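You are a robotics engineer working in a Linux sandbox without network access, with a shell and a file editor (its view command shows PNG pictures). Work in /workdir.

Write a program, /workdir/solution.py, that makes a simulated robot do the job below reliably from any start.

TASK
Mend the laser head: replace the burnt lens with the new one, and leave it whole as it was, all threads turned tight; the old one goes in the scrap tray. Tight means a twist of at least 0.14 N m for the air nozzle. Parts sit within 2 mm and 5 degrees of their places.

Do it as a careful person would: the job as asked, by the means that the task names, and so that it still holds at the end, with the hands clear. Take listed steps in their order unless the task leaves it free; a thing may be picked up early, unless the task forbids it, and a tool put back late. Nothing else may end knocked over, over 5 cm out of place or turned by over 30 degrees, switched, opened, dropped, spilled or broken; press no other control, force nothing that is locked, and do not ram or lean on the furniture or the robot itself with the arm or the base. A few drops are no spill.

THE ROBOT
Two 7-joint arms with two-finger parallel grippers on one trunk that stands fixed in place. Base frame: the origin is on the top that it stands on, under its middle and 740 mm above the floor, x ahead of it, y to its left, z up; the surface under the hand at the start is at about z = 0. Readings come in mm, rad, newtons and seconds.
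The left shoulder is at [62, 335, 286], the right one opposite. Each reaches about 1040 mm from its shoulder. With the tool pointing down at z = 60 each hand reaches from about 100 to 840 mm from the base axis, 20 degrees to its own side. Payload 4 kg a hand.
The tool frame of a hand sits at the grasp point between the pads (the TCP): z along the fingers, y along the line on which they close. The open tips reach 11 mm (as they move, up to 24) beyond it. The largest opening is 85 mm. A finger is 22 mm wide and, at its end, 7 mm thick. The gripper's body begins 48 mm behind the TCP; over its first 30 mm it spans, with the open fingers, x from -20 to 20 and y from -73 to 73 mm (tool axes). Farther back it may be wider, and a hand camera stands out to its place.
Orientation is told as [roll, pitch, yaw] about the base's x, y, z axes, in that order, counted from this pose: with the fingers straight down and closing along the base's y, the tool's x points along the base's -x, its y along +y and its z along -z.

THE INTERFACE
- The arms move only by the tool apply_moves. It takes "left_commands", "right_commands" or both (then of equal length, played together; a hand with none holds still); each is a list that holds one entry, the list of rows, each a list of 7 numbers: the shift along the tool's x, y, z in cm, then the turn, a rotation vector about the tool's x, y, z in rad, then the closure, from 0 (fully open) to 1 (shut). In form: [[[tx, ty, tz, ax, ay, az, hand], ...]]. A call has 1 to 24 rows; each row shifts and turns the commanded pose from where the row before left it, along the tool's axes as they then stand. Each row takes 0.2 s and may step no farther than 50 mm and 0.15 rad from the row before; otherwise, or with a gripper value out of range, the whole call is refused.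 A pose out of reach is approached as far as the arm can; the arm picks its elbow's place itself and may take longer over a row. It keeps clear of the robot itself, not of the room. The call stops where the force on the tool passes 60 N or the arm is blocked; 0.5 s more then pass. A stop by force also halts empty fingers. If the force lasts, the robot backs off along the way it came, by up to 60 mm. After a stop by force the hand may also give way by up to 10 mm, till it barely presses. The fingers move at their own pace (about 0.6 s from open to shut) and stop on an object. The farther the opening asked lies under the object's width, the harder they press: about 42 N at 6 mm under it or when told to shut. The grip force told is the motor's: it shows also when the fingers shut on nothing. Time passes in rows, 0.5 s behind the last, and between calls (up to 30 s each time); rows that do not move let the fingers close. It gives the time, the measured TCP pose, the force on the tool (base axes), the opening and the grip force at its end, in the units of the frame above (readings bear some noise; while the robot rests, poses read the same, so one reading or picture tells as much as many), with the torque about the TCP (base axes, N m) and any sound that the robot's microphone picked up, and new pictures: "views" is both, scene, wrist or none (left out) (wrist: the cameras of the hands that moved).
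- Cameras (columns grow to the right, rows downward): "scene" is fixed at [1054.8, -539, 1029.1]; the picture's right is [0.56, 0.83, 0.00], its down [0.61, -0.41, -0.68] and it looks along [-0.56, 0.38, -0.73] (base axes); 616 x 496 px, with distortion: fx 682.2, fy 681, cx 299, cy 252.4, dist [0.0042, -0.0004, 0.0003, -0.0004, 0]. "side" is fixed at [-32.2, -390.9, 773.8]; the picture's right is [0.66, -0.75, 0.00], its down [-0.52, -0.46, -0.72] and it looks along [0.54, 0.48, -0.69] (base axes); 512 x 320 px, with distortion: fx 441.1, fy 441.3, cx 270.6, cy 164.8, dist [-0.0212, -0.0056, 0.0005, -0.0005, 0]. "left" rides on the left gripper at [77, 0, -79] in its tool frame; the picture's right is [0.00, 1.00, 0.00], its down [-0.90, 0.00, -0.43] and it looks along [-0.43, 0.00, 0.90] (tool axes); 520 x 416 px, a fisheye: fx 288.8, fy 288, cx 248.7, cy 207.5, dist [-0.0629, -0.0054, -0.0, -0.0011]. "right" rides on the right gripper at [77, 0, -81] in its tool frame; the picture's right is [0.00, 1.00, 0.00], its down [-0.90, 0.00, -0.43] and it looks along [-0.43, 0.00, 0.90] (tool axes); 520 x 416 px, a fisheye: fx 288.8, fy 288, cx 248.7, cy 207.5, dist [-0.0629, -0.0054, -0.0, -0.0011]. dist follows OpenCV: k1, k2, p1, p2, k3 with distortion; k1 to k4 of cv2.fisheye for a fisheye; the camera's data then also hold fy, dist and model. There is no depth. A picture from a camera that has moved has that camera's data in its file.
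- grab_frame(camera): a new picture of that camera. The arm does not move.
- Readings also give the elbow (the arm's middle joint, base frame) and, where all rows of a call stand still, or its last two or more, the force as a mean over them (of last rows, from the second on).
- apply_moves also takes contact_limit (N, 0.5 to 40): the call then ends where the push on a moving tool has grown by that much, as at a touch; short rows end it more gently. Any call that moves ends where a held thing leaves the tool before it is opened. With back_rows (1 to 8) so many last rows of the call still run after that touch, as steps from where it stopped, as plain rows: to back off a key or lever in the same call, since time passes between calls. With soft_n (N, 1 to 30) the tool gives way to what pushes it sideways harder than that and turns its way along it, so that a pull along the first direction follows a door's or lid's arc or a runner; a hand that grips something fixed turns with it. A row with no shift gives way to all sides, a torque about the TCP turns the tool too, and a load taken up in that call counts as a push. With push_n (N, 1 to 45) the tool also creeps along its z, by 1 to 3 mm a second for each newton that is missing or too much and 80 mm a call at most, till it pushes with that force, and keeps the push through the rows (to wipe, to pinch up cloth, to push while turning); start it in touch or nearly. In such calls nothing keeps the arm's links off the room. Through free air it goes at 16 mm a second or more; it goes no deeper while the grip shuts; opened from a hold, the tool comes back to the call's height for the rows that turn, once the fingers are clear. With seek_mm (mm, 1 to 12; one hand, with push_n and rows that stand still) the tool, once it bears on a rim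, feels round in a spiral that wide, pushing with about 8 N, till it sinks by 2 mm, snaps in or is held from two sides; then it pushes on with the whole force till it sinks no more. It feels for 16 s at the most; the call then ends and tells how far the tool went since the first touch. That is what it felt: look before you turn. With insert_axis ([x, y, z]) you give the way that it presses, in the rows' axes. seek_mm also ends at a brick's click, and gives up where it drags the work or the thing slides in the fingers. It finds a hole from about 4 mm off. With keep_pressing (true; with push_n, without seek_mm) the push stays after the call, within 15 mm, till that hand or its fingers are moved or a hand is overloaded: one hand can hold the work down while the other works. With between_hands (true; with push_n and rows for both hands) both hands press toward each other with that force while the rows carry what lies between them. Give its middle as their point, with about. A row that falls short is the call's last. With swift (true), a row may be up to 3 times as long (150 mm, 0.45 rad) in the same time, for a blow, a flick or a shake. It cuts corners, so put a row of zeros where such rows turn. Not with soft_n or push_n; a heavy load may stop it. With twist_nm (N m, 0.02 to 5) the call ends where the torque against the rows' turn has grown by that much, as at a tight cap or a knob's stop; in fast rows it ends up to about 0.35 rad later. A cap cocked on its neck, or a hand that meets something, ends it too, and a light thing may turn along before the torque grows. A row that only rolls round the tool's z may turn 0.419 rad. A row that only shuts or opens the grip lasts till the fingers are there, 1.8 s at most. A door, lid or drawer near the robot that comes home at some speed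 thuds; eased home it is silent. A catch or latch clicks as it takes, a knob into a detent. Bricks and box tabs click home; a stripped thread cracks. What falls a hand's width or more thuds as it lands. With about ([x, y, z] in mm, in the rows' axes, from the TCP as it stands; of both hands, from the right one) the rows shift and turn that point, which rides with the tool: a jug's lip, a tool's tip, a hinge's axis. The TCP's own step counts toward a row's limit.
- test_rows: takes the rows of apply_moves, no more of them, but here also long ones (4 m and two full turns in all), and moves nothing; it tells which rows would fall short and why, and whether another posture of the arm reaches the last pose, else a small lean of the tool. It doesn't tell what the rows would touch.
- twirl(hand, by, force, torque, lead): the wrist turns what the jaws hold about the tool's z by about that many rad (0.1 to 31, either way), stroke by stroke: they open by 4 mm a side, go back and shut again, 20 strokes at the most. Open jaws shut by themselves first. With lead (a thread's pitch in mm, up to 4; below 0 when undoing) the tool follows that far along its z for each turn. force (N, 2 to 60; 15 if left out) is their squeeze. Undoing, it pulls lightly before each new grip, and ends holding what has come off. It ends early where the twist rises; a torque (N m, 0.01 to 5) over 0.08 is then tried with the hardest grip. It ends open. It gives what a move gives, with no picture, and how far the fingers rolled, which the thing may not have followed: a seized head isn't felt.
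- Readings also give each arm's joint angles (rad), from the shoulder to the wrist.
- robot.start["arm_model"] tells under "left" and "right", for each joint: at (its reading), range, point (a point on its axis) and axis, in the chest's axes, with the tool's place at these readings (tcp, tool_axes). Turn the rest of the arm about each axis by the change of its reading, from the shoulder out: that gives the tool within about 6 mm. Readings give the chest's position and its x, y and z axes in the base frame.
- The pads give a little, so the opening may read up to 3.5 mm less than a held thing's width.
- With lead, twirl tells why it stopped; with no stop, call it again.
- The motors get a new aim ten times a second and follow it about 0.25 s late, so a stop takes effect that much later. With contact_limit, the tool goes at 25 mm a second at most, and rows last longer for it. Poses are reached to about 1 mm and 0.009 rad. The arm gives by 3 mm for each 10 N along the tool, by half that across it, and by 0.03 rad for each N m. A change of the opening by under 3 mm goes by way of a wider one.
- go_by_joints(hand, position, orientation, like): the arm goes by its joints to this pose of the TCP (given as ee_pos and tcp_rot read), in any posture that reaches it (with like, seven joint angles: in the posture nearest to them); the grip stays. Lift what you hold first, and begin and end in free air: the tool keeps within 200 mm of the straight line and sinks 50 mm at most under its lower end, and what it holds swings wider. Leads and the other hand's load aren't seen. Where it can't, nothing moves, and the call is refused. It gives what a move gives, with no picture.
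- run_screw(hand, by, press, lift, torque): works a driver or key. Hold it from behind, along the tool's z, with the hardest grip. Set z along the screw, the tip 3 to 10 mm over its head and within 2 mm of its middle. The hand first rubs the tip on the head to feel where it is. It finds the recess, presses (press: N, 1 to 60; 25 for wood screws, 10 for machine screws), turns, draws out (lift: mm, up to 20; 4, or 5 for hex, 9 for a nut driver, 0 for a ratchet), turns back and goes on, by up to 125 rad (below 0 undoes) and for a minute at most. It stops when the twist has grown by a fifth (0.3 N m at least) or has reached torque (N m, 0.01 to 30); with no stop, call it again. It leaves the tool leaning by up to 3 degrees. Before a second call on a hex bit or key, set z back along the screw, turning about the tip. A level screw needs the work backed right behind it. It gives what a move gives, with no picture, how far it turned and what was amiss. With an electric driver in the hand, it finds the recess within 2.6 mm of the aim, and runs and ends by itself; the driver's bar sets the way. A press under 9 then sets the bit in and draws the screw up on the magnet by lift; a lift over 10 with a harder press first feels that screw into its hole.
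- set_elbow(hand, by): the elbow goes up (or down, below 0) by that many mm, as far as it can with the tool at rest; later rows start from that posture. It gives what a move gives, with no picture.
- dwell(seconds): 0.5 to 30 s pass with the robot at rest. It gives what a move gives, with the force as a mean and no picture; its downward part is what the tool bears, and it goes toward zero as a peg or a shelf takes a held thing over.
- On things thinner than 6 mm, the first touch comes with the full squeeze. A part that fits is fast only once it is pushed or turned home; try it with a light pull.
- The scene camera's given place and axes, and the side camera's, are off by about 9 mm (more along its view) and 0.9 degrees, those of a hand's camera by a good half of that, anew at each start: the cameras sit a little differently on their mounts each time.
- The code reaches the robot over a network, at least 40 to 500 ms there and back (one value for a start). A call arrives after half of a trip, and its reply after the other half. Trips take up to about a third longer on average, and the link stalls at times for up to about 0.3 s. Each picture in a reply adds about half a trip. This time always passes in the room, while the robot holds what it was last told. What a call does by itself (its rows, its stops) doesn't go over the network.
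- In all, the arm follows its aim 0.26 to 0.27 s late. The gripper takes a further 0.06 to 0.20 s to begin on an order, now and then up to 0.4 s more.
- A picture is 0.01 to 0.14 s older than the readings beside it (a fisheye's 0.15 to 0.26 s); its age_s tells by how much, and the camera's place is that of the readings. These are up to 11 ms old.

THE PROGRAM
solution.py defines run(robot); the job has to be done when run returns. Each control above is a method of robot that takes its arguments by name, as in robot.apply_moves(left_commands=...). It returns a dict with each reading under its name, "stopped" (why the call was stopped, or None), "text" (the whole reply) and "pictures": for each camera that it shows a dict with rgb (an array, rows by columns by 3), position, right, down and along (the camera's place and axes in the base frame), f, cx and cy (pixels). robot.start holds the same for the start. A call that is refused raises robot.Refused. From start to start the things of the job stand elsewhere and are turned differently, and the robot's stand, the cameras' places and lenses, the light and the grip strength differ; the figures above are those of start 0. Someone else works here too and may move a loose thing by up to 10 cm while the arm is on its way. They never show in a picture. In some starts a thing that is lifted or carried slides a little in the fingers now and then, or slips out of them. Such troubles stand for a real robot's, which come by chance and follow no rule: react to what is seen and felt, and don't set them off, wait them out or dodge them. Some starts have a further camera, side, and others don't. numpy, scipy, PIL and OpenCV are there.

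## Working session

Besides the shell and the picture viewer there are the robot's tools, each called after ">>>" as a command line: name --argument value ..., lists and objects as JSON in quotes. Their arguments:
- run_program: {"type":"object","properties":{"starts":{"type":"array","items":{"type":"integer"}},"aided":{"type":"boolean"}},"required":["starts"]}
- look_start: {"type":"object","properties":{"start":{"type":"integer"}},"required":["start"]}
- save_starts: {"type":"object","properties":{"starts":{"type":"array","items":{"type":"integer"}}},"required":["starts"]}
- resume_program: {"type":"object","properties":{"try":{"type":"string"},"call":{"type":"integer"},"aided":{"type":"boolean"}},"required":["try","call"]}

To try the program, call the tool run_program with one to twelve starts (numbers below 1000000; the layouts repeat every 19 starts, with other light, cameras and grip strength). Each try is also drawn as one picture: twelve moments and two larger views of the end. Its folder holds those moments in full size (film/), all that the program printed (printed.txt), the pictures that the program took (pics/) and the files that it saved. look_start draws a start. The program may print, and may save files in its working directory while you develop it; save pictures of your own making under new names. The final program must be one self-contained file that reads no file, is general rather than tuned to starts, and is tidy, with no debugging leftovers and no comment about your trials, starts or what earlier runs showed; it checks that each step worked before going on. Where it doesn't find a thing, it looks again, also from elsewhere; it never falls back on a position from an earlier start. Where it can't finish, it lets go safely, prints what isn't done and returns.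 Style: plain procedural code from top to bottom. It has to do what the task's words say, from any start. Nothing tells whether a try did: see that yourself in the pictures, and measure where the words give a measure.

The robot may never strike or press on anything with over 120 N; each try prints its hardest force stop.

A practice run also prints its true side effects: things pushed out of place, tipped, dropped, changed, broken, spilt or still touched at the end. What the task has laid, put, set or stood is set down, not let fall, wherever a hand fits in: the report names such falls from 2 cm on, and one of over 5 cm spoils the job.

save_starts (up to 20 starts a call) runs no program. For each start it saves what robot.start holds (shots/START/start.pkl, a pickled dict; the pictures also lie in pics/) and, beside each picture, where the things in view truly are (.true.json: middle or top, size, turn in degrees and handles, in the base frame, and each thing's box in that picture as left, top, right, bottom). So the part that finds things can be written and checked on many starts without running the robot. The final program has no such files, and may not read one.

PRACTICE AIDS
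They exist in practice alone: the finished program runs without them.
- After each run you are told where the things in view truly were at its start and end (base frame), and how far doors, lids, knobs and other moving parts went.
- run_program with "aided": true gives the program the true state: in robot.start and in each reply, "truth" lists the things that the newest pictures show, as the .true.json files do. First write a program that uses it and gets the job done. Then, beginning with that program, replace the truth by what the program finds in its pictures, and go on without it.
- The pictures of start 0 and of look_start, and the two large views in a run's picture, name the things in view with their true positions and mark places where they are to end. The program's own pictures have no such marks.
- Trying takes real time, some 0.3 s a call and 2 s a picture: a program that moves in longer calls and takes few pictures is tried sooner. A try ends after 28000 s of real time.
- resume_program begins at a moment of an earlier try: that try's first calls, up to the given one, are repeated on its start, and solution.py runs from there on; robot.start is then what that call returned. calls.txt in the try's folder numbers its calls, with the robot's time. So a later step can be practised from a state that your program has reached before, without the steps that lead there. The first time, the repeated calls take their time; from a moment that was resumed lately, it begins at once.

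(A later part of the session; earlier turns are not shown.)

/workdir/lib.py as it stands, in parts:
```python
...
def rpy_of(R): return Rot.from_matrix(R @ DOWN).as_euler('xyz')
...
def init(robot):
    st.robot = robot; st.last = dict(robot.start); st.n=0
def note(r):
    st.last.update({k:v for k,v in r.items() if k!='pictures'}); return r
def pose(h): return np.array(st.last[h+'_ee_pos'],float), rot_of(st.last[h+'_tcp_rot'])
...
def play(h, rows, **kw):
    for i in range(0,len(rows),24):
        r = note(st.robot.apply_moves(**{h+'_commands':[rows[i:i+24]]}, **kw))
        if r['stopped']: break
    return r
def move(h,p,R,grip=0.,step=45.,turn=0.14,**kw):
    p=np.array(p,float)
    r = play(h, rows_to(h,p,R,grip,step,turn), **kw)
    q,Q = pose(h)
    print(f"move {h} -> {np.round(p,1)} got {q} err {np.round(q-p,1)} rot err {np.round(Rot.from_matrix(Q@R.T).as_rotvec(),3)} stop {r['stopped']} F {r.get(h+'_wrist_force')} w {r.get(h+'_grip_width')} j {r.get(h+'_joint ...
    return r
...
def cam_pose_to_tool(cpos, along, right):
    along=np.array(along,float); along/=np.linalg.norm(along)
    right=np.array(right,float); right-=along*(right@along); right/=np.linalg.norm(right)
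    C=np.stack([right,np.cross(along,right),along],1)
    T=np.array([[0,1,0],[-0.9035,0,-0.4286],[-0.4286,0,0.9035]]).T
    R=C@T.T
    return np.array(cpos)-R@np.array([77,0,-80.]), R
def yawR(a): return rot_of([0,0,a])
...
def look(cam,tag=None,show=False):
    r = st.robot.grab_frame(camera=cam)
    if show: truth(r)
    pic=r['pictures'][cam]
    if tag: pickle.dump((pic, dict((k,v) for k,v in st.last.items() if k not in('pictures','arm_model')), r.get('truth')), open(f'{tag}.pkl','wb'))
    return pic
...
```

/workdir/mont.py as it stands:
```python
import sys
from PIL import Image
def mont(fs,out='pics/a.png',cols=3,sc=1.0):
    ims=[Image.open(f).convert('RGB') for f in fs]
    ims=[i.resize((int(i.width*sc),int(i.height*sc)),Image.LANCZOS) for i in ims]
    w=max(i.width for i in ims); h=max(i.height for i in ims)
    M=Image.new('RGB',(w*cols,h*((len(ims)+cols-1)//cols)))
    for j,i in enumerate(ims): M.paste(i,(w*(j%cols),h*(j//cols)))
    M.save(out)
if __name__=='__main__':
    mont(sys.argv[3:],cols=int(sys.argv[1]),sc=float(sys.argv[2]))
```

View /workdir/pics/a.png

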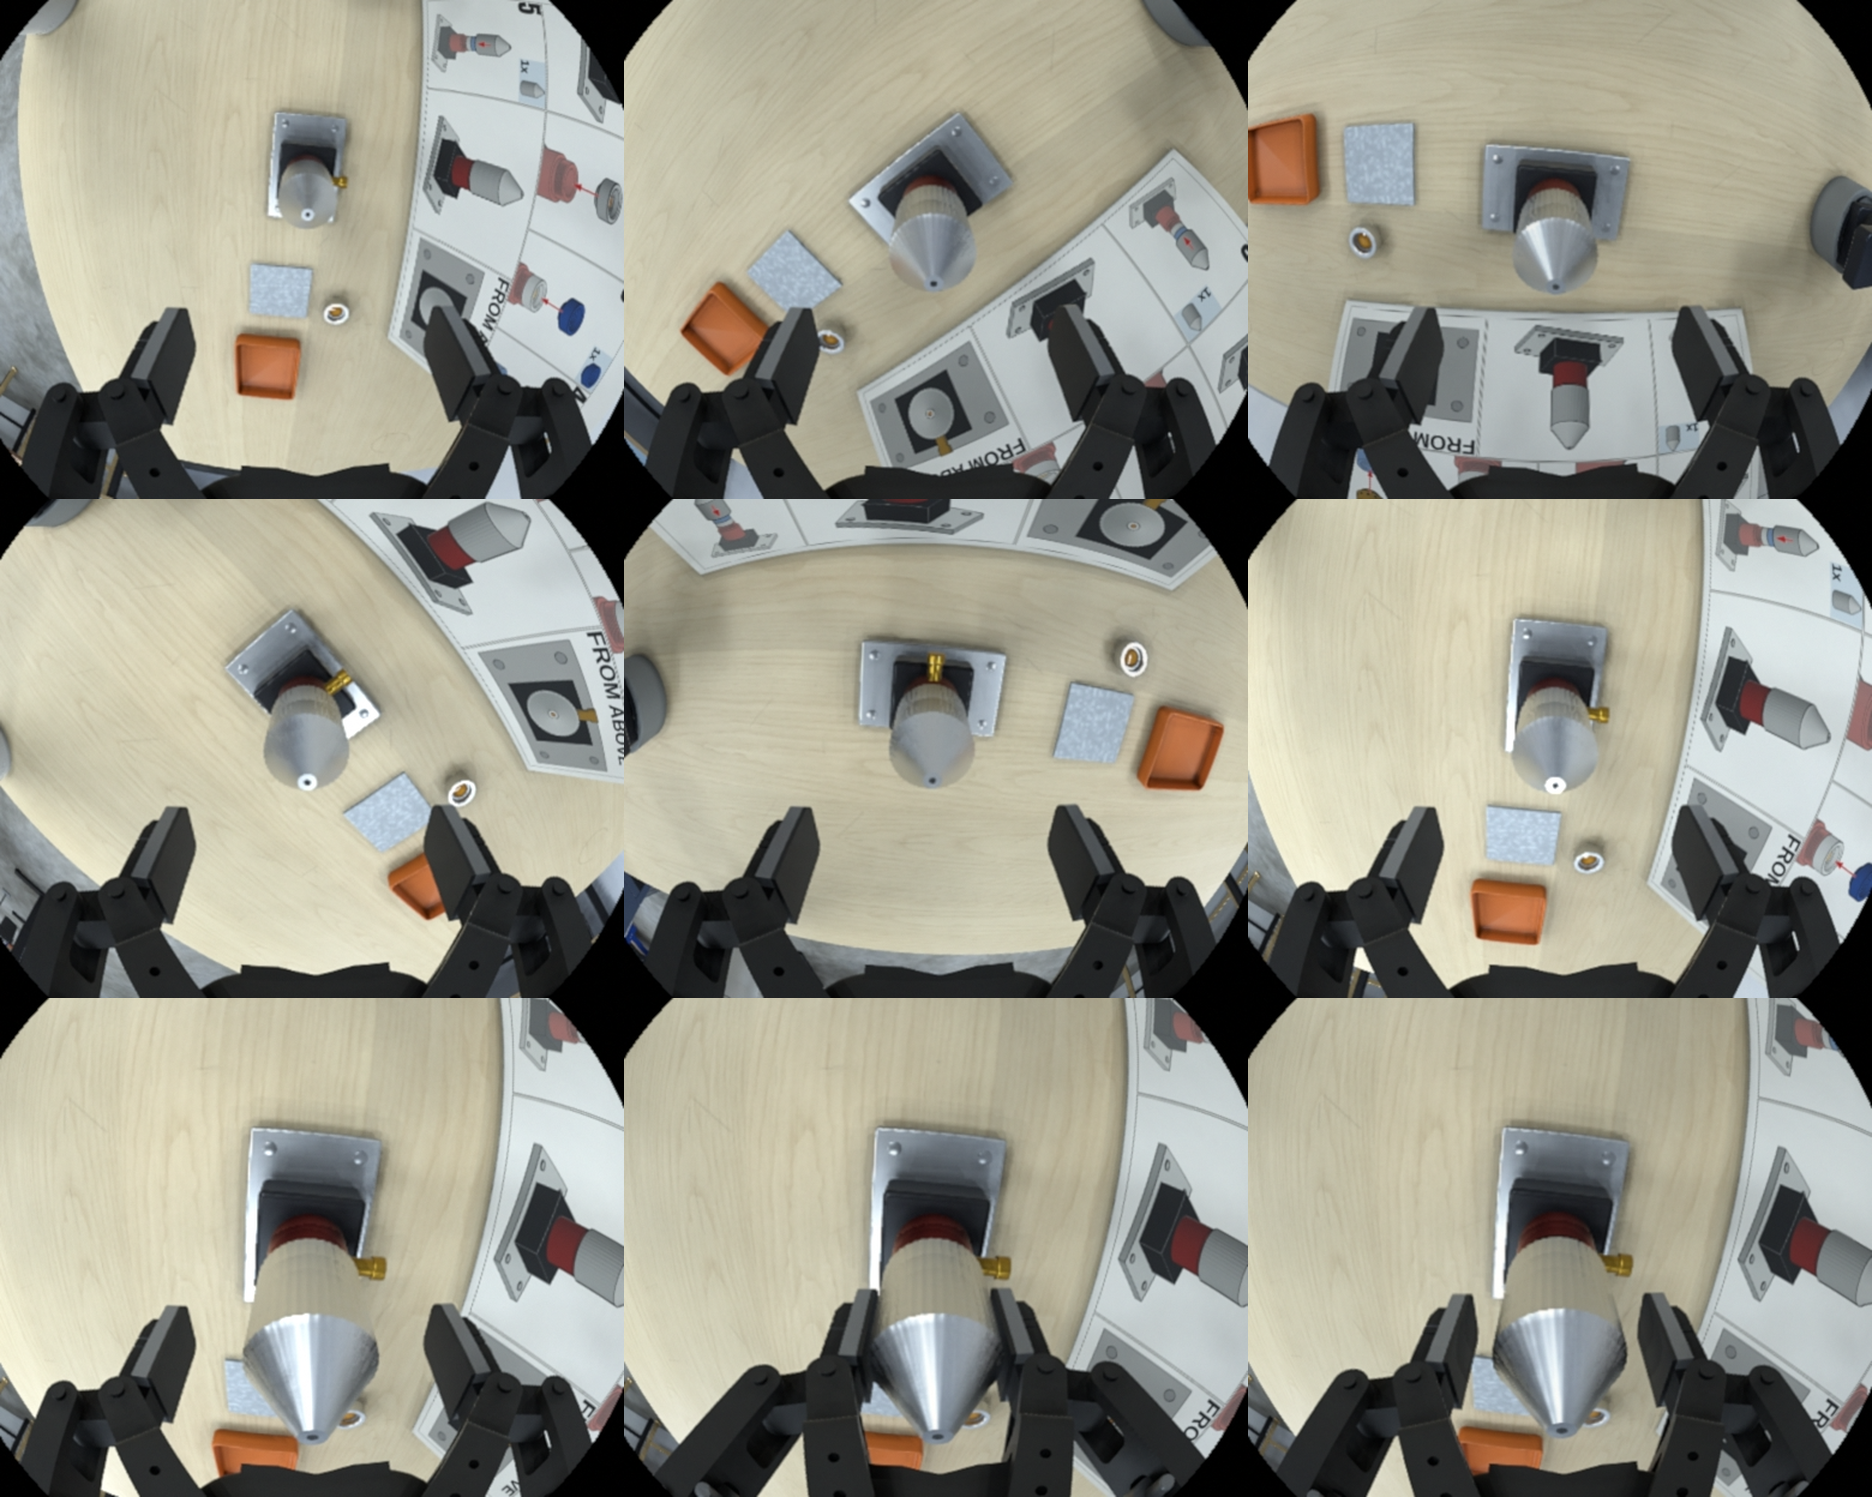

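```bash
cd /workdir; cat >> lib.py <<'E'
def brief(r,h):
    print('  |'.join(l for l in r['text'].split('\n') if not l.startswith(('left' if h=='right' else 'right','chest',h+'_elbow'))))
E
cat > solution.py <<'E'
import sys; sys.path.insert(0,'/workdir')
from lib import *
def run(robot):
    init(robot)
    h='right'
    for k in range(12):
        r=note(robot.twirl(hand=h,by=-3.14,force=30,torque=1.0,lead=-1.0)); brief(r,h)
        rr=robot.grab_frame(camera=h); print([t for t in rr['truth'] if 'noz' in t['name']])
        if r[h+'_gripper_force']>3: break
    else: return
    p,R=pose(h)
    g=0.62
    r=move(h,p+[0,0,10],R,g,step=3); brief(r,h)
    r=move(h,p+[0,0,75],R,g,step=10); brief(r,h)
    look(h,'c0',True)
    move(h,[322,-150,p[2]+75],yawR(0),g)
    move(h,[322,-150,55],yawR(0),g)
    r=move(h,[322,-150,25],yawR(0),g,step=3,contact_limit=3); brief(r,h)
    look(h,'c1',True)
    r=play(h,[[0,0,0,0,0,0,0.2]]); brief(r,h)
    move(h,[322,-150,180],yawR(0),0)
    look(h,'c2',True)
    for i,a in enumerate([0,1.57,-1.57]):
        move(h,[322,-13,160],yawR(a)); look(h,f'c{i+3}',i==0)
    move(h,[342,-13,125],yawR(0)); look(h,'c6')
    look('scene','c7');look('side','c8')
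E
```

```text
(no output)
```

>>> resume_program --try "runs/003_start0" --call 33 --aided true

```text
start 0: the program ran to its end; ended at 464 s after 24 calls; force stops 0; side effects: none; picture: runs/004_start0/film.png
truly, at the start (base frame, mm): new lens middle [492.0, 23.0, 9.0], turned 71.0 degrees; air nozzle middle [322.0, -13.0, 102.0], turned -6.0 degrees; head scrap top [592.0, -66.0, 4.0], turned -6.0 degrees; leaflet middle [335.0, 197.0, 133.0], turned -2.0 degrees; scrap tray middle [592.0, -66.0, 11.0], turned -6.0 degrees
truly, at the end (base frame, mm): new lens middle [492.0, 23.0, 9.0], turned 71.0 degrees; air nozzle middle [322.0, -13.0, 105.0], turned 172.0 degrees; head scrap top [592.0, -66.0, 4.0], turned -6.0 degrees; leaflet middle [335.0, 197.0, 133.0], turned -2.0 degrees; scrap tray middle [592.0, -66.0, 11.0], turned -6.0 degrees
s: [0.297, 0.684, -0.876, 1.883, 0.663, 0.899, 1.777]  |fingers rolled: -2.059  |strokes: 4  |stopped: the twist at the wrist rose to the torque asked for
[{'name': 'air nozzle', 'centre': [322.0, -13.0, 105.0], 'size': [42.0, 42.0, 74.0], 'yaw': 169.0, 'tilt': 0, 'foot_top_z': [68.0, 142.0]}]
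t: 362.3  |right_ee_pos: [322.3, -12.9, 113.7]  |right_tcp_rot: [-0.005, 0.005, -0.292]  |right_wrist_force: [-0.3, 0.7, -0.3]  |right_mean force: [0.04, 0.06, -0.16]  |right_torque: [0.02, -0.02, 0.03]  |right_grip_width: 61.4  |right_gripper_force: 0.0  |right_joint angles: [0.358, 0.639, -0.768, 1.883, 0.571, 0.86, 1.435]  |fingers rolled: -1.292  |strokes: 3  |stopped: the twist at the wrist rose to the torque asked for
[{'name': 'air nozzle', 'centre': [322.0, -13.0, 105.0], 'size': [42.0, 42.0, 74.0], 'yaw': 168.0, 'tilt': 0, 'foot_top_z': [68.0, 142.0]}]
t: 401.2  |right_ee_pos: [320.9, -13.0, 114.9]  |right_tcp_rot: [0.007, 0.0, 0.14]  |right_wrist_force: [-0.1, -0.9, -0.3]  |right_mean force: [0.21, 0.05, 0.09]  |right_torque: [-0.01, 0.01, 0.02]  |right_grip_width: 62.6  |right_gripper_force: 0.1  |right_joint angles: [0.29, 0.675, -0.885, 1.894, 0.665, 0.892, 1.777]  |fingers rolled: -2.059  |strokes: 4  |stopped: the twist at the wrist rose to the torque asked for
[{'name': 'air nozzle', 'centre': [322.0, -13.0, 105.0], 'size': [42.0, 42.0, 74.0], 'yaw': 168.0, 'tilt': 0, 'foot_top_z': [68.0, 142.0]}]
t: 427.5  |right_ee_pos: [321.1, -12.6, 115.4]  |right_tcp_rot: [-0.002, 0.005, -0.342]  |right_wrist_force: [0.3, 0.0, -0.7]  |right_mean force: [-0.03, 0.2, 0.23]  |right_torque: [0.0, -0.02, -0.02]  |right_grip_width: 61.4  |right_gripper_force: 0.1  |right_joint angles: [0.363, 0.628, -0.759, 1.885, 0.56, 0.857, 1.391]  |fingers rolled: -1.204  |strokes: 3  |stopped: the twist at the wrist rose to the torque asked for
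[{'name': 'air nozzle', 'centre': [322.0, -13.0, 105.0], 'size': [42.0, 42.0, 74.0], 'yaw': 167.0, 'tilt': 0, 'foot_top_z': [68.0, 142.0]}]
t: 463.3  |right_ee_pos: [321.5, -13.5, 118.2]  |right_tcp_rot: [-0.003, -0.003, -1.431]  |right_wrist_force: [0.2, -0.3, -0.1]  |right_mean force: [0.04, 0.07, -0.01]  |right_torque: [-0.01, -0.03, 0.01]  |right_grip_width: 62.3  |right_gripper_force: 0.0  |right_joint angles: [0.548, 0.543, -0.468, 1.888, 0.332, 0.792, 0.515]  |fingers rolled: -3.142  |strokes: 4
[{'name': 'air nozzle', 'centre': [322.0, -13.0, 105.0], 'size': [42.0, 42.0, 74.0], 'yaw': 172.0, 'tilt': 0, 'foot_top_z': [68.0, 142.0]}]
```

```bash
cd /workdir; cat runs/004_start0/printed.txt | sed 's/right_//g' | cut -c1-420; python3 mont.py 4 0.9 $(ls runs/004_start0/pics/*right.png | tail -12)
```

```text
t: 192.1  |ee_pos: [322.0, -13.6, 109.7]  |tcp_rot: [0.002, 0.009, 0.026]  |wrist_force: [0.4, -1.2, 0.5]  |mean force: [0.02, 0.24, -0.26]  |torque: [0.02, -0.01, -0.01]  |grip_width: 60.8  |gripper_force: 0.0  |joint angles: [0.304, 0.679, -0.855, 1.89, 0.651, 0.881, 1.681]  |fingers rolled: -3.142  |strokes: 3
[{'name': 'air nozzle', 'centre': [322.0, -13.0, 105.0], 'size': [42.0, 42.0, 74.0], 'yaw': 169.0, 'tilt': 0, 'foot_top_z': [68.0, 142.0]}]
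t: 207.7  |ee_pos: [321.8, -12.2, 110.1]  |tcp_rot: [0.0, 0.005, 0.708]  |wrist_force: [1.2, -0.3, 0.0]  |mean force: [-0.38, -0.46, 0.27]  |torque: [-0.01, 0.02, 0.03]  |grip_width: 60.3  |gripper_force: 0.0  |joint angles: [0.23, 0.763, -1.021, 1.883, 0.792, 0.972, 2.231]  |fingers rolled: -0.506  |strokes: 2  |stopped: the twist at the wrist rose to the torque asked for
[{'name': 'air nozzle', 'centre': [322.0, -13.0, 105.0], 'size': [42.0, 42.0, 74.0], 'yaw': 168.0, 'tilt': 0, 'foot_top_z': [68.0, 142.0]}]
t: 225.2  |ee_pos: [321.8, -12.9, 110.5]  |tcp_rot: [0.002, 0.005, 0.704]  |wrist_force: [0.3, 0.3, -0.2]  |mean force: [0.1, -0.18, -0.15]  |torque: [0.0, 0.06, 0.01]  |grip_width: 61.5  |gripper_force: 0.1  |joint angles: [0.229, 0.761, -1.019, 1.885, 0.787, 0.97, 2.229]  |fingers rolled: -0.925  |strokes: 2  |stopped: the twist at the wrist rose to the torque asked for
[{'name': 'air nozzle', 'centre': [322.0, -13.0, 105.0], 'size': [42.0, 42.0, 74.0], 'yaw': 169.0, 'tilt': 0, 'foot_top_z': [68.0, 142.0]}]
t: 242.9  |ee_pos: [321.9, -12.8, 111.0]  |tcp_rot: [0.0, 0.009, 0.703]  |wrist_force: [0.0, 0.6, -0.7]  |mean force: [0.19, -0.07, 0.14]  |torque: [0.0, -0.01, 0.02]  |grip_width: 61.5  |gripper_force: 0.1  |joint angles: [0.23, 0.761, -1.019, 1.88, 0.784, 0.976, 2.234]  |fingers rolled: -0.925  |strokes: 2  |stopped: the twist at the wrist rose to the torque asked for
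[{'name': 'air nozzle', 'centre': [322.0, -13.0, 105.0], 'size': [42.0, 42.0, 74.0], 'yaw': 170.0, 'tilt': 0, 'foot_top_z': [68.0, 142.0]}]
t: 260.3  |ee_pos: [321.7, -12.7, 111.2]  |tcp_rot: [0.002, 0.005, 0.714]  |wrist_force: [1.4, -0.7, 0.0]  |mean force: [-0.1, -0.16, -0.04]  |torque: [0.02, 0.01, 0.03]  |grip_width: 61.5  |gripper_force: 0.1  |joint angles: [0.229, 0.759, -1.021, 1.881, 0.785, 0.972, 2.241]  |fingers rolled: -0.925  |strokes: 2  |stopped: the twist at the wrist rose to the torque asked for
[{'name': 'air nozzle', 'centre': [322.0, -13.0, 105.0], 'size': [42.0, 42.0, 74.0], 'yaw': 170.0, 'tilt': 0, 'foot_top_z': [68.0, 142.0]}]
t: 278.0  |ee_pos: [321.8, -12.8, 111.8]  |tcp_rot: [0.002, 0.007, 0.705]  |wrist_force: [-0.1, 1.0, 0.2]  |mean force: [0.07, -0.01, 0.32]  |torque: [0.02, 0.01, 0.04]  |grip_width: 61.5  |gripper_force: 0.0  |joint angles: [0.23, 0.759, -1.018, 1.88, 0.78, 0.976, 2.238]  |fingers rolled: -0.925  |strokes: 2  |stopped: the twist at the wrist rose to the torque asked for
[{'name': 'air nozzle', 'centre': [322.0, -13.0, 105.0], 'size': [42.0, 42.0, 74.0], 'yaw': 170.0, 'tilt': 0, 'foot_top_z': [68.0, 142.0]}]
t: 296.2  |ee_pos: [322.0, -12.5, 111.9]  |tcp_rot: [0.0, 0.008, 0.721]  |wrist_force: [-0.6, 0.3, -0.1]  |mean force: [0.2, -0.13, -0.09]  |torque: [-0.06, 0.01, -0.01]  |grip_width: 61.5  |gripper_force: 0.0  |joint angles: [0.23, 0.761, -1.021, 1.876, 0.782, 0.979, 2.253]  |fingers rolled: -0.995  |strokes: 2  |stopped: the twist at the wrist rose to the torque asked for
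[{'name': 'air nozzle', 'centre': [322.0, -13.0, 105.0], 'size': [42.0, 42.0, 74.0], 'yaw': 170.0, 'tilt': 0, 'foot_top_z': [68.0, 142.0]}]
t: 336.0  |ee_pos: [322.3, -12.9, 112.9]  |tcp_rot: [0.0, 0.005, 0.134]  |wrist_force: [-1.0, -0.2, -0.4]  |mean force: [0.1, -0.06, 0.03]  |torque: [0.03, -0.03, 0.01]  |grip_width: 61.5  |gripper_force: 0.2  |joint angles: [0.297, 0.684, -0.876, 1.883, 0.663, 0.899, 1.777]  |fingers rolled: -2.059  |strokes: 4  |stopped: the twist at the wrist rose to the torque asked for
[{'name': 'air nozzle', 'centre': [322.0, -13.0, 105.0], 'size': [42.0, 42.0, 74.0], 'yaw': 169.0, 'tilt': 0, 'foot_top_z': [68.0, 142.0]}]
t: 362.3  |ee_pos: [322.3, -12.9, 113.7]  |tcp_rot: [-0.005, 0.005, -0.292]  |wrist_force: [-0.3, 0.7, -0.3]  |mean force: [0.04, 0.06, -0.16]  |torque: [0.02, -0.02, 0.03]  |grip_width: 61.4  |gripper_force: 0.0  |joint angles: [0.358, 0.639, -0.768, 1.883, 0.571, 0.86, 1.435]  |fingers rolled: -1.292  |strokes: 3  |stopped: the twist at the wrist rose to the torque asked for
[{'name': 'air nozzle', 'centre': [322.0, -13.0, 105.0], 'size': [42.0, 42.0, 74.0], 'yaw': 168.0, 'tilt': 0, 'foot_top_z': [68.0, 142.0]}]
t: 401.2  |ee_pos: [320.9, -13.0, 114.9]  |tcp_rot: [0.007, 0.0, 0.14]  |wrist_force: [-0.1, -0.9, -0.3]  |mean force: [0.21, 0.05, 0.09]  |torque: [-0.01, 0.01, 0.02]  |grip_width: 62.6  |gripper_force: 0.1  |joint angles: [0.29, 0.675, -0.885, 1.894, 0.665, 0.892, 1.777]  |fingers rolled: -2.059  |strokes: 4  |stopped: the twist at the wrist rose to the torque asked for
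[{'name': 'air nozzle', 'centre': [322.0, -13.0, 105.0], 'size': [42.0, 42.0, 74.0], 'yaw': 168.0, 'tilt': 0, 'foot_top_z': [68.0, 142.0]}]
t: 427.5  |ee_pos: [321.1, -12.6, 115.4]  |tcp_rot: [-0.002, 0.005, -0.342]  |wrist_force: [0.3, 0.0, -0.7]  |mean force: [-0.03, 0.2, 0.23]  |torque: [0.0, -0.02, -0.02]  |grip_width: 61.4  |gripper_force: 0.1  |joint angles: [0.363, 0.628, -0.759, 1.885, 0.56, 0.857, 1.391]  |fingers rolled: -1.204  |strokes: 3  |stopped: the twist at the wrist rose to the torque asked for
[{'name': 'air nozzle', 'centre': [322.0, -13.0, 105.0], 'size': [42.0, 42.0, 74.0], 'yaw': 167.0, 'tilt': 0, 'foot_top_z': [68.0, 142.0]}]
t: 463.3  |ee_pos: [321.5, -13.5, 118.2]  |tcp_rot: [-0.003, -0.003, -1.431]  |wrist_force: [0.2, -0.3, -0.1]  |mean force: [0.04, 0.07, -0.01]  |torque: [-0.01, -0.03, 0.01]  |grip_width: 62.3  |gripper_force: 0.0  |joint angles: [0.548, 0.543, -0.468, 1.888, 0.332, 0.792, 0.515]  |fingers rolled: -3.142  |strokes: 4
[{'name': 'air nozzle', 'centre': [322.0, -13.0, 105.0], 'size': [42.0, 42.0, 74.0], 'yaw': 172.0, 'tilt': 0, 'foot_top_z': [68.0, 142.0]}]
```

View /workdir/pics/a.png

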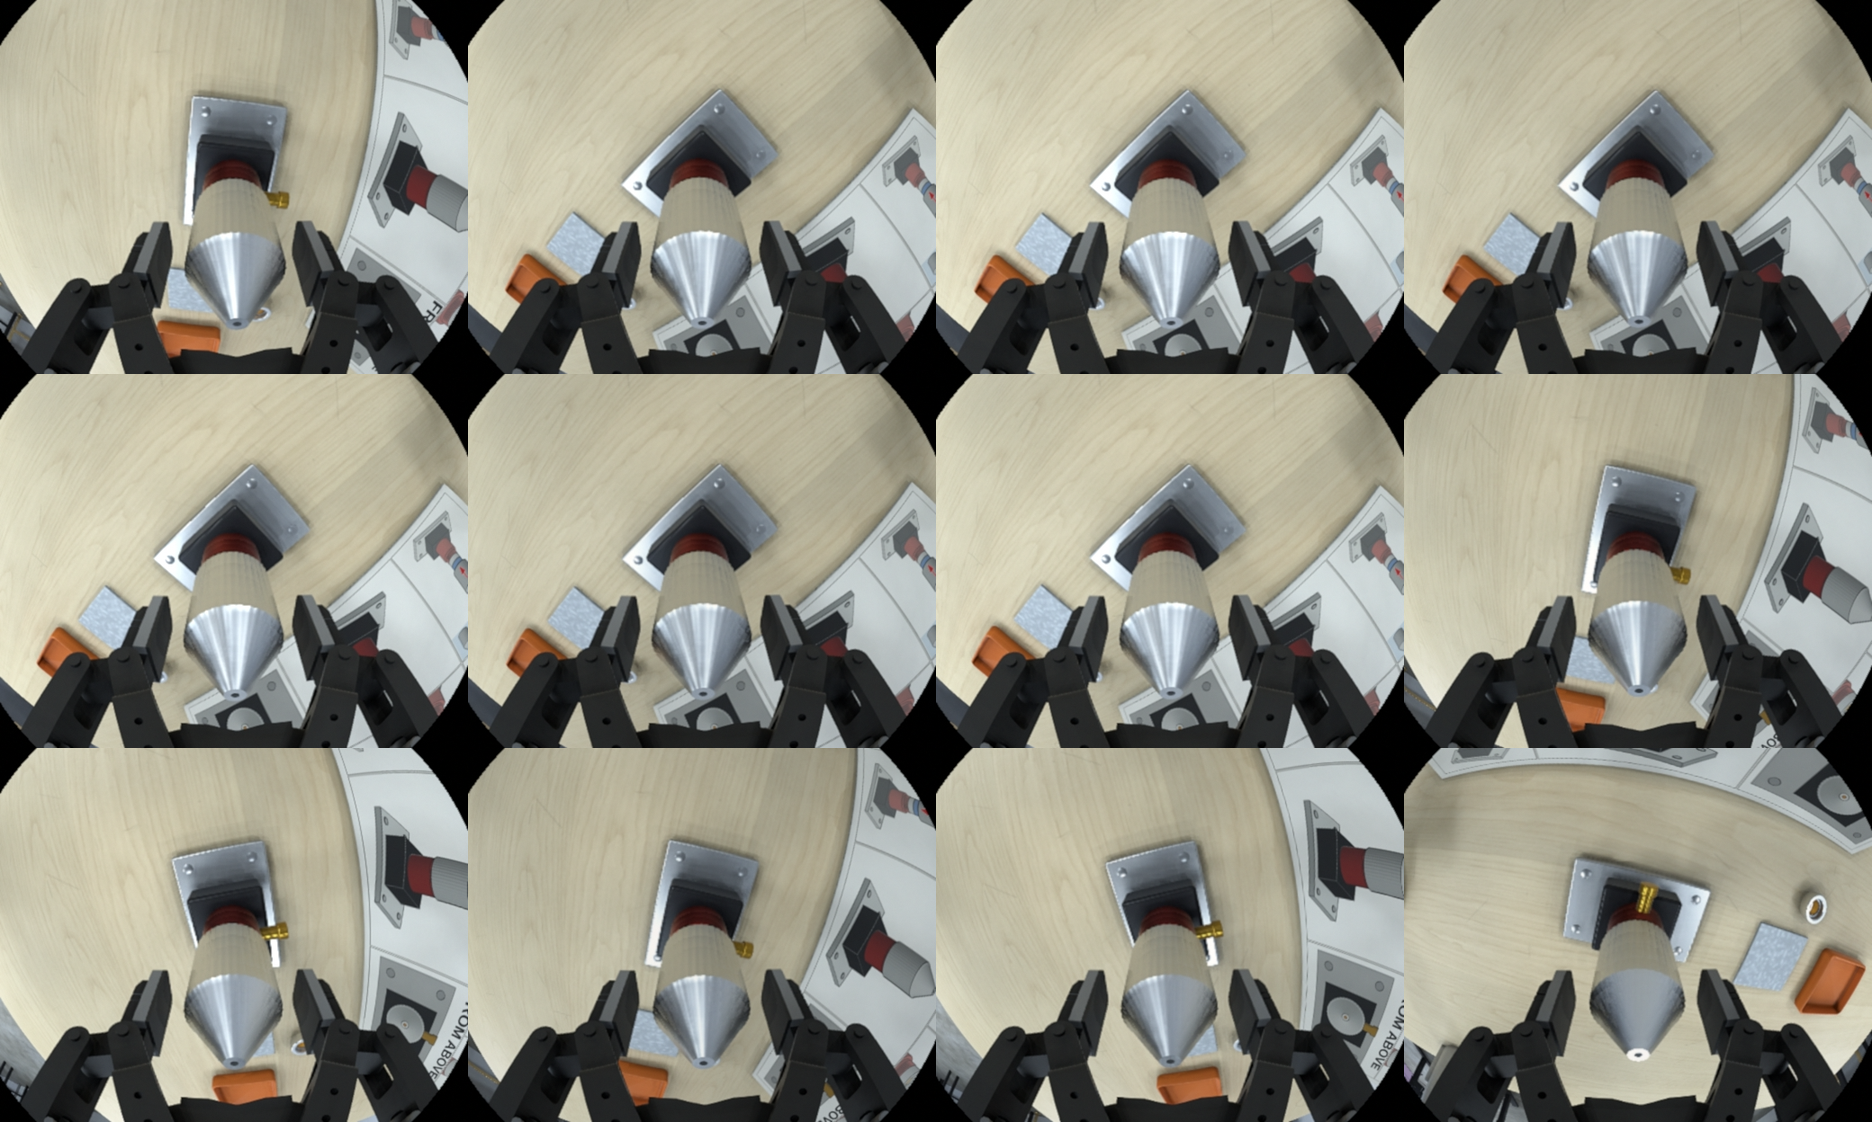

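```bash
cd /workdir; cat runs/004_start0/calls.txt | sed -n '18,40p'
cat > solution.py <<'E'
import sys; sys.path.insert(0,'/workdir')
from lib import *
def noz(robot,h):
    rr=robot.grab_frame(camera=h); print([(t['centre'],t['yaw'],t['tilt']) for t in rr['truth'] if 'noz' in t['name']])
def run(robot):
    init(robot)
    h='right'
    g=0.62
    r=play(h,[[0,0,0,0,0,0,g]]); brief(r,h)
    for i in range(4):
        r=play(h,[[0,0,-0.1,0,0,0,g]]*2+[[0,0,0,0,0,0,g]]*2); brief(r,h); noz(robot,h)
        if r[h+'_wrist_force'][2]<-10: break
    for i in range(6):
        r=play(h,[[0,0,0,0,0,-0.1,g]]*3+[[0,0,0,0,0,0,g]]*2,twist_nm=0.3); brief(r,h); noz(robot,h)
E
```

```text
18 26.5 s grab_frame
19 28.4 s apply_moves
20 29.9 s apply_moves
21 30.3 s grab_frame
22 52.9 s twirl
23 53.3 s grab_frame
24 75.9 s twirl
25 76.3 s grab_frame
26 99.0 s twirl
27 99.4 s grab_frame
28 122.3 s twirl
29 122.7 s grab_frame
30 145.5 s twirl
31 145.9 s grab_frame
32 168.4 s twirl
33 168.8 s grab_frame
34 192.1 s twirl
35 192.5 s grab_frame
36 207.7 s twirl
37 208.0 s grab_frame
38 225.2 s twirl
39 225.7 s grab_frame
40 242.9 s twirl
```

>>> resume_program --try "runs/004_start0" --call 35 --aided true

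```text
start 0: the program ran to its end; ended at 219 s after 21 calls; force stops 0; side effects: head nozzle is still touched; picture: runs/005_start0/film.png
truly, at the start (base frame, mm): new lens middle [492.0, 23.0, 9.0], turned 71.0 degrees; air nozzle middle [322.0, -13.0, 102.0], turned -6.0 degrees; head scrap top [592.0, -66.0, 4.0], turned -6.0 degrees; leaflet middle [335.0, 197.0, 133.0], turned -2.0 degrees; scrap tray middle [592.0, -66.0, 11.0], turned -6.0 degrees
truly, at the end (base frame, mm): new lens middle [492.0, 23.0, 9.0], turned 71.0 degrees; air nozzle middle [322.0, -15.0, 113.0], turned -88.0 degrees; head scrap top [592.0, -66.0, 4.0], turned -6.0 degrees; leaflet middle [335.0, 197.0, 133.0], turned -2.0 degrees; scrap tray middle [592.0, -66.0, 11.0], turned -6.0 degrees
0.01, 0.328]  |right_wrist_force: [0.5, 0.1, -1.1]  |right_mean force: [0.01, 0.3, -0.77]  |right_torque: [0.0, 0.0, 0.04]  |right_grip_width: 40.5  |right_gripper_force: 41.1  |right_joint angles: [0.251, 0.703, -0.949, 1.88, 0.695, 0.935, 1.941]  |right joints allow a turn about the tool's z of: [6.283, -1.571]
[([321.0, -14.0, 113.0], -174.0, 0)]
t: 208.3  |right_ee_pos: [322.1, -14.2, 117.8]  |right_tcp_rot: [0.01, 0.004, 0.623]  |right_wrist_force: [0.1, 0.3, -1.6]  |right_mean force: [-0.26, -0.25, -0.69]  |right_torque: [0.0, 0.03, -0.01]  |right_grip_width: 40.5  |right_gripper_force: 40.7  |right_joint angles: [0.216, 0.74, -1.021, 1.881, 0.759, 0.969, 2.18]  |right joints allow a turn about the tool's z of: [6.283, -1.222]
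[([322.0, -14.0, 113.0], -157.0, 1)]
t: 210.8  |right_ee_pos: [321.9, -14.2, 116.8]  |right_tcp_rot: [0.011, 0.004, 0.923]  |right_wrist_force: [-0.3, -0.5, -0.1]  |right_mean force: [-0.04, -0.39, -0.89]  |right_torque: [-0.01, 0.0, -0.01]  |right_grip_width: 40.5  |right_gripper_force: 41.1  |right_joint angles: [0.187, 0.784, -1.093, 1.88, 0.817, 1.014, 2.426]  |right joints allow a turn about the tool's z of: [6.283, -0.873]
[([322.0, -15.0, 112.0], -140.0, 1)]
t: 213.3  |right_ee_pos: [322.2, -13.7, 117.7]  |right_tcp_rot: [0.012, 0.0, 1.229]  |right_wrist_force: [0.5, 0.0, -1.2]  |right_mean force: [-0.18, -0.11, -0.54]  |right_torque: [-0.01, 0.0, 0.01]  |right_grip_width: 40.5  |right_gripper_force: 40.4  |right_joint angles: [0.161, 0.829, -1.162, 1.876, 0.871, 1.061, 2.683]  |right joints allow a turn about the tool's z of: [6.283, -0.698]
[([322.0, -14.0, 113.0], -122.0, 1)]
t: 215.8  |right_ee_pos: [322.0, -13.9, 117.2]  |right_tcp_rot: [0.012, -0.002, 1.527]  |right_wrist_force: [0.4, 0.3, -1.3]  |right_mean force: [0.14, 0.2, -0.46]  |right_torque: [0.0, -0.01, -0.01]  |right_grip_width: 40.5  |right_gripper_force: 40.4  |right_joint angles: [0.141, 0.874, -1.225, 1.874, 0.92, 1.112, 2.937]  |right joints allow a turn about the tool's z of: [6.283, -0.349]
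[([322.0, -14.0, 113.0], -105.0, 1)]
t: 218.2  |right_ee_pos: [322.3, -14.0, 117.8]  |right_tcp_rot: [0.005, -0.005, 1.826]  |right_wrist_force: [0.0, 0.5, -0.9]  |right_mean force: [-0.17, -0.63, -0.59]  |right_torque: [0.03, 0.01, -0.02]  |right_grip_width: 40.5  |right_gripper_force: 40.9  |right_joint angles: [0.096, 1.096, -1.499, 1.878, 1.126, 1.365, 3.058]  |right joints allow a turn about the tool's z of: [6.283, 0.0]
[([322.0, -15.0, 113.0], -88.0, 1)]
```

```bash
cd /workdir; cat runs/005_start0/printed.txt | sed 's/right_//g' | cut -c1-220 | head -12
```

```text
t: 194.7  |ee_pos: [322.1, -13.0, 109.8]  |tcp_rot: [0.002, 0.007, 0.026]  |wrist_force: [1.0, 2.2, 0.2]  |mean force: [0.69, 1.36, 0.18]  |torque: [0.0, 0.02, -0.03]  |grip_width: 40.5  |gripper_force: 40.9  |joint angl
t: 196.4  |ee_pos: [322.3, -13.2, 111.8]  |tcp_rot: [0.002, 0.009, 0.026]  |wrist_force: [0.7, 0.2, -0.8]  |mean force: [0.28, 1.09, -2.11]  |torque: [-0.02, -0.02, 0.0]  |grip_width: 40.5  |gripper_force: 40.7  |joint a
[([322.0, -13.0, 107.0], 169.0, 0)]
t: 198.7  |ee_pos: [321.8, -13.1, 113.9]  |tcp_rot: [0.002, 0.009, 0.026]  |wrist_force: [-0.6, 0.9, -1.0]  |mean force: [0.21, -0.39, -0.73]  |torque: [0.0, -0.04, -0.04]  |grip_width: 40.5  |gripper_force: 41.1  |joint
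[([321.0, -13.0, 109.0], 169.0, 0)]
t: 201.1  |ee_pos: [321.7, -13.5, 115.5]  |tcp_rot: [0.002, 0.009, 0.026]  |wrist_force: [-0.3, -1.1, -1.1]  |mean force: [0.29, 0.21, -0.67]  |torque: [-0.02, 0.0, 0.02]  |grip_width: 40.5  |gripper_force: 40.6  |joint 
[([321.0, -13.0, 111.0], 169.0, 0)]
t: 203.3  |ee_pos: [321.9, -13.7, 117.9]  |tcp_rot: [0.002, 0.009, 0.026]  |wrist_force: [-0.3, -0.3, -1.3]  |mean force: [0.08, -0.03, -1.09]  |torque: [0.02, 0.06, -0.03]  |grip_width: 40.5  |gripper_force: 41.0  |join
[([321.0, -14.0, 113.0], 169.0, 0)]
t: 205.7  |ee_pos: [321.8, -14.3, 118.2]  |tcp_rot: [0.007, 0.01, 0.328]  |wrist_force: [0.5, 0.1, -1.1]  |mean force: [0.01, 0.3, -0.77]  |torque: [0.0, 0.0, 0.04]  |grip_width: 40.5  |gripper_force: 41.1  |joint angles
[([321.0, -14.0, 113.0], -174.0, 0)]
t: 208.3  |ee_pos: [322.1, -14.2, 117.8]  |tcp_rot: [0.01, 0.004, 0.623]  |wrist_force: [0.1, 0.3, -1.6]  |mean force: [-0.26, -0.25, -0.69]  |torque: [0.0, 0.03, -0.01]  |grip_width: 40.5  |gripper_force: 40.7  |joint a
```

```bash
cd /workdir; cat > solution.py <<'E'
import sys; sys.path.insert(0,'/workdir')
from lib import *
def run(robot):
    init(robot)
    h='right'
    g=0.62
    p,R=pose(h)
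    r=move(h,p+[0,0,65],R,g,step=10); brief(r,h)
    look(h,'c0',True)
    move(h,[322,-150,p[2]+65],yawR(0),g)
    move(h,[322,-150,55],yawR(0),g)
    r=move(h,[322,-150,25],yawR(0),g,step=3,contact_limit=3); brief(r,h)
    look(h,'c1',True)
    r=play(h,[[0,0,0,0,0,0,0.2]]); brief(r,h)
    move(h,[322,-150,180],yawR(0),0)
    look(h,'c2',True)
    for i,a in enumerate([0,1.57,-1.57]):
        move(h,[322,-13,160],yawR(a)); look(h,f'c{i+3}',i==0)
    move(h,[322,-13,150],yawR(0))
    move(h,[372,-13,135],yawR(0)); look(h,'c6')
    move(h,[322,-13,115],yawR(0)); look(h,'c7')
    move(h,[322,-13,170],yawR(0))
    p,R=cam_pose_to_tool([322-100,-13,170],[1,0,-0.9],[0,-1,0]); print(p,rpy_of(R))
    look('scene','c8');look('side','c9')
E
```

```text
(no output)
```

>>> resume_program --try "runs/005_start0" --call 44 --aided true

```text
start 0: the program ran to its end; ended at 240 s after 23 calls; force stops 0; side effects: none; picture: runs/006_start0/film.png
truly, at the start (base frame, mm): new lens middle [492.0, 23.0, 9.0], turned 71.0 degrees; air nozzle middle [322.0, -13.0, 102.0], turned -6.0 degrees; head scrap top [592.0, -66.0, 4.0], turned -6.0 degrees; leaflet middle [335.0, 197.0, 133.0], turned -2.0 degrees; scrap tray middle [592.0, -66.0, 11.0], turned -6.0 degrees
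truly, at the end (base frame, mm): new lens middle [492.0, 23.0, 9.0], turned 71.0 degrees; spacer ring middle [321.0, -14.0, 91.0], turned -6.0 degrees; air ring middle [321.0, -14.0, 103.0], turned -6.0 degrees; air nozzle middle [322.0, -150.0, 37.0], turned 167.0 degrees; burnt lens middle [321.0, -13.0, 79.0], turned -6.0 degrees; head scrap top [592.0, -66.0, 4.0], turned -6.0 degrees; leaflet middle [335.0, 197.0, 133.0], turned -2.0 degrees; scrap tray middle [592.0, -66.0, 11.0], turned -6.0 degrees
ht -> [322. -13. 160.] got [320.4 -13.7 159.5] err [-1.6 -0.7 -0.5] rot err [-0.002 -0.     0.002] stop None F [0.5, 0.1, -0.3] w 85.2 j [0.264, 0.599, -0.923, 1.833, 0.564, 1.0, 1.721]
   T {'name': 'new lens', 'centre': [492.0, 23.0, 9.0], 'size': [30.0, 30.0, 17.0], 'yaw': 71.0, 'tilt': 0, 'foot_top_z': [0.0, 17.0]}
   T {'name': 'spacer ring', 'centre': [321.0, -14.0, 91.0], 'size': [30.0, 30.0, 17.0], 'yaw': -6.0, 'tilt': 0, 'foot_top_z': [82.0, 99.0]}
   T {'name': 'air ring', 'centre': [321.0, -14.0, 103.0], 'size': [30.0, 30.0, 17.0], 'yaw': -6.0, 'tilt': 0, 'foot_top_z': [94.0, 111.0]}
   T {'name': 'air nozzle', 'centre': [322.0, -150.0, 37.0], 'size': [42.0, 42.0, 74.0], 'yaw': 167.0, 'tilt': 0, 'foot_top_z': [0.0, 74.0]}
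   T {'name': 'burnt lens', 'centre': [321.0, -13.0, 79.0], 'size': [30.0, 30.0, 17.0], 'yaw': -6.0, 'tilt': 0, 'foot_top_z': [70.0, 87.0]}
   T {'name': 'head scrap', 'top': [592.0, -66.0, 4.0], 'size': [104.0, 79.0], 'yaw': -6.0}
   T {'name': 'leaflet', 'centre': [335.0, 197.0, 133.0], 'size': [420.0, 193.0, 265.0], 'yaw': -2.0, 'tilt': 0, 'foot_top_z': [0.0, 265.0]}
   T {'name': 'scrap tray', 'centre': [592.0, -66.0, 11.0], 'size': [110.0, 85.0, 22.0], 'yaw': -6.0, 'tilt': 0, 'foot_top_z': [0.0, 22.0]}
move right -> [322. -13. 160.] got [322.5 -12.6 159.1] err [ 0.5  0.4 -0.9] rot err [0.006 0.002 0.001] stop None F [0.0, 0.2, -0.9] w 85.2 j [0.103, 0.848, -1.339, 1.826, 0.885, 1.225, 2.995]
move right -> [322. -13. 160.] got [321.3 -12.4 157.5] err [-0.7  0.6 -2.5] rot err [-0.003 -0.002  0.001] stop None F [-0.1, 0.3, -0.3] w 85.2 j [0.511, 0.48, -0.522, 1.838, 0.302, 0.904, 0.398]
move right -> [322. -13. 150.] got [322.9 -13.7 150.3] err [ 0.9 -0.7  0.3] rot err [ 0.002  0.002 -0.002] stop None F [0.3, -0.9, -0.3] w 85.2 j [0.257, 0.623, -0.932, 1.841, 0.595, 0.984, 1.695]
move right -> [372. -13. 135.] got [373.5 -12.3 134.5] err [ 1.5  0.7 -0.5] rot err [-0.003 -0.005 -0.005] stop None F [0.2, -0.7, 0.6] w 85.2 j [0.237, 0.705, -0.887, 1.745, 0.642, 1.007, 1.766]
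move right -> [322. -13. 115.] got [320.  -13.6 115.8] err [-2.  -0.6  0.8] rot err [0.002 0.    0.002] stop None F [0.8, -0.1, -0.1] w 85.2 j [0.297, 0.67, -0.878, 1.892, 0.658, 0.895, 1.639]
move right -> [322. -13. 170.] got [323.1 -12.  170.8] err [1.1 1.  0.8] rot err [-0.002  0.003  0.002] stop None F [0.1, -1.2, -1.0] w 85.2 j [0.243, 0.599, -0.958, 1.803, 0.56, 1.042, 1.728]
[276.65356379 -13.          73.34538891] [0.         1.28092147 3.14159265]
```

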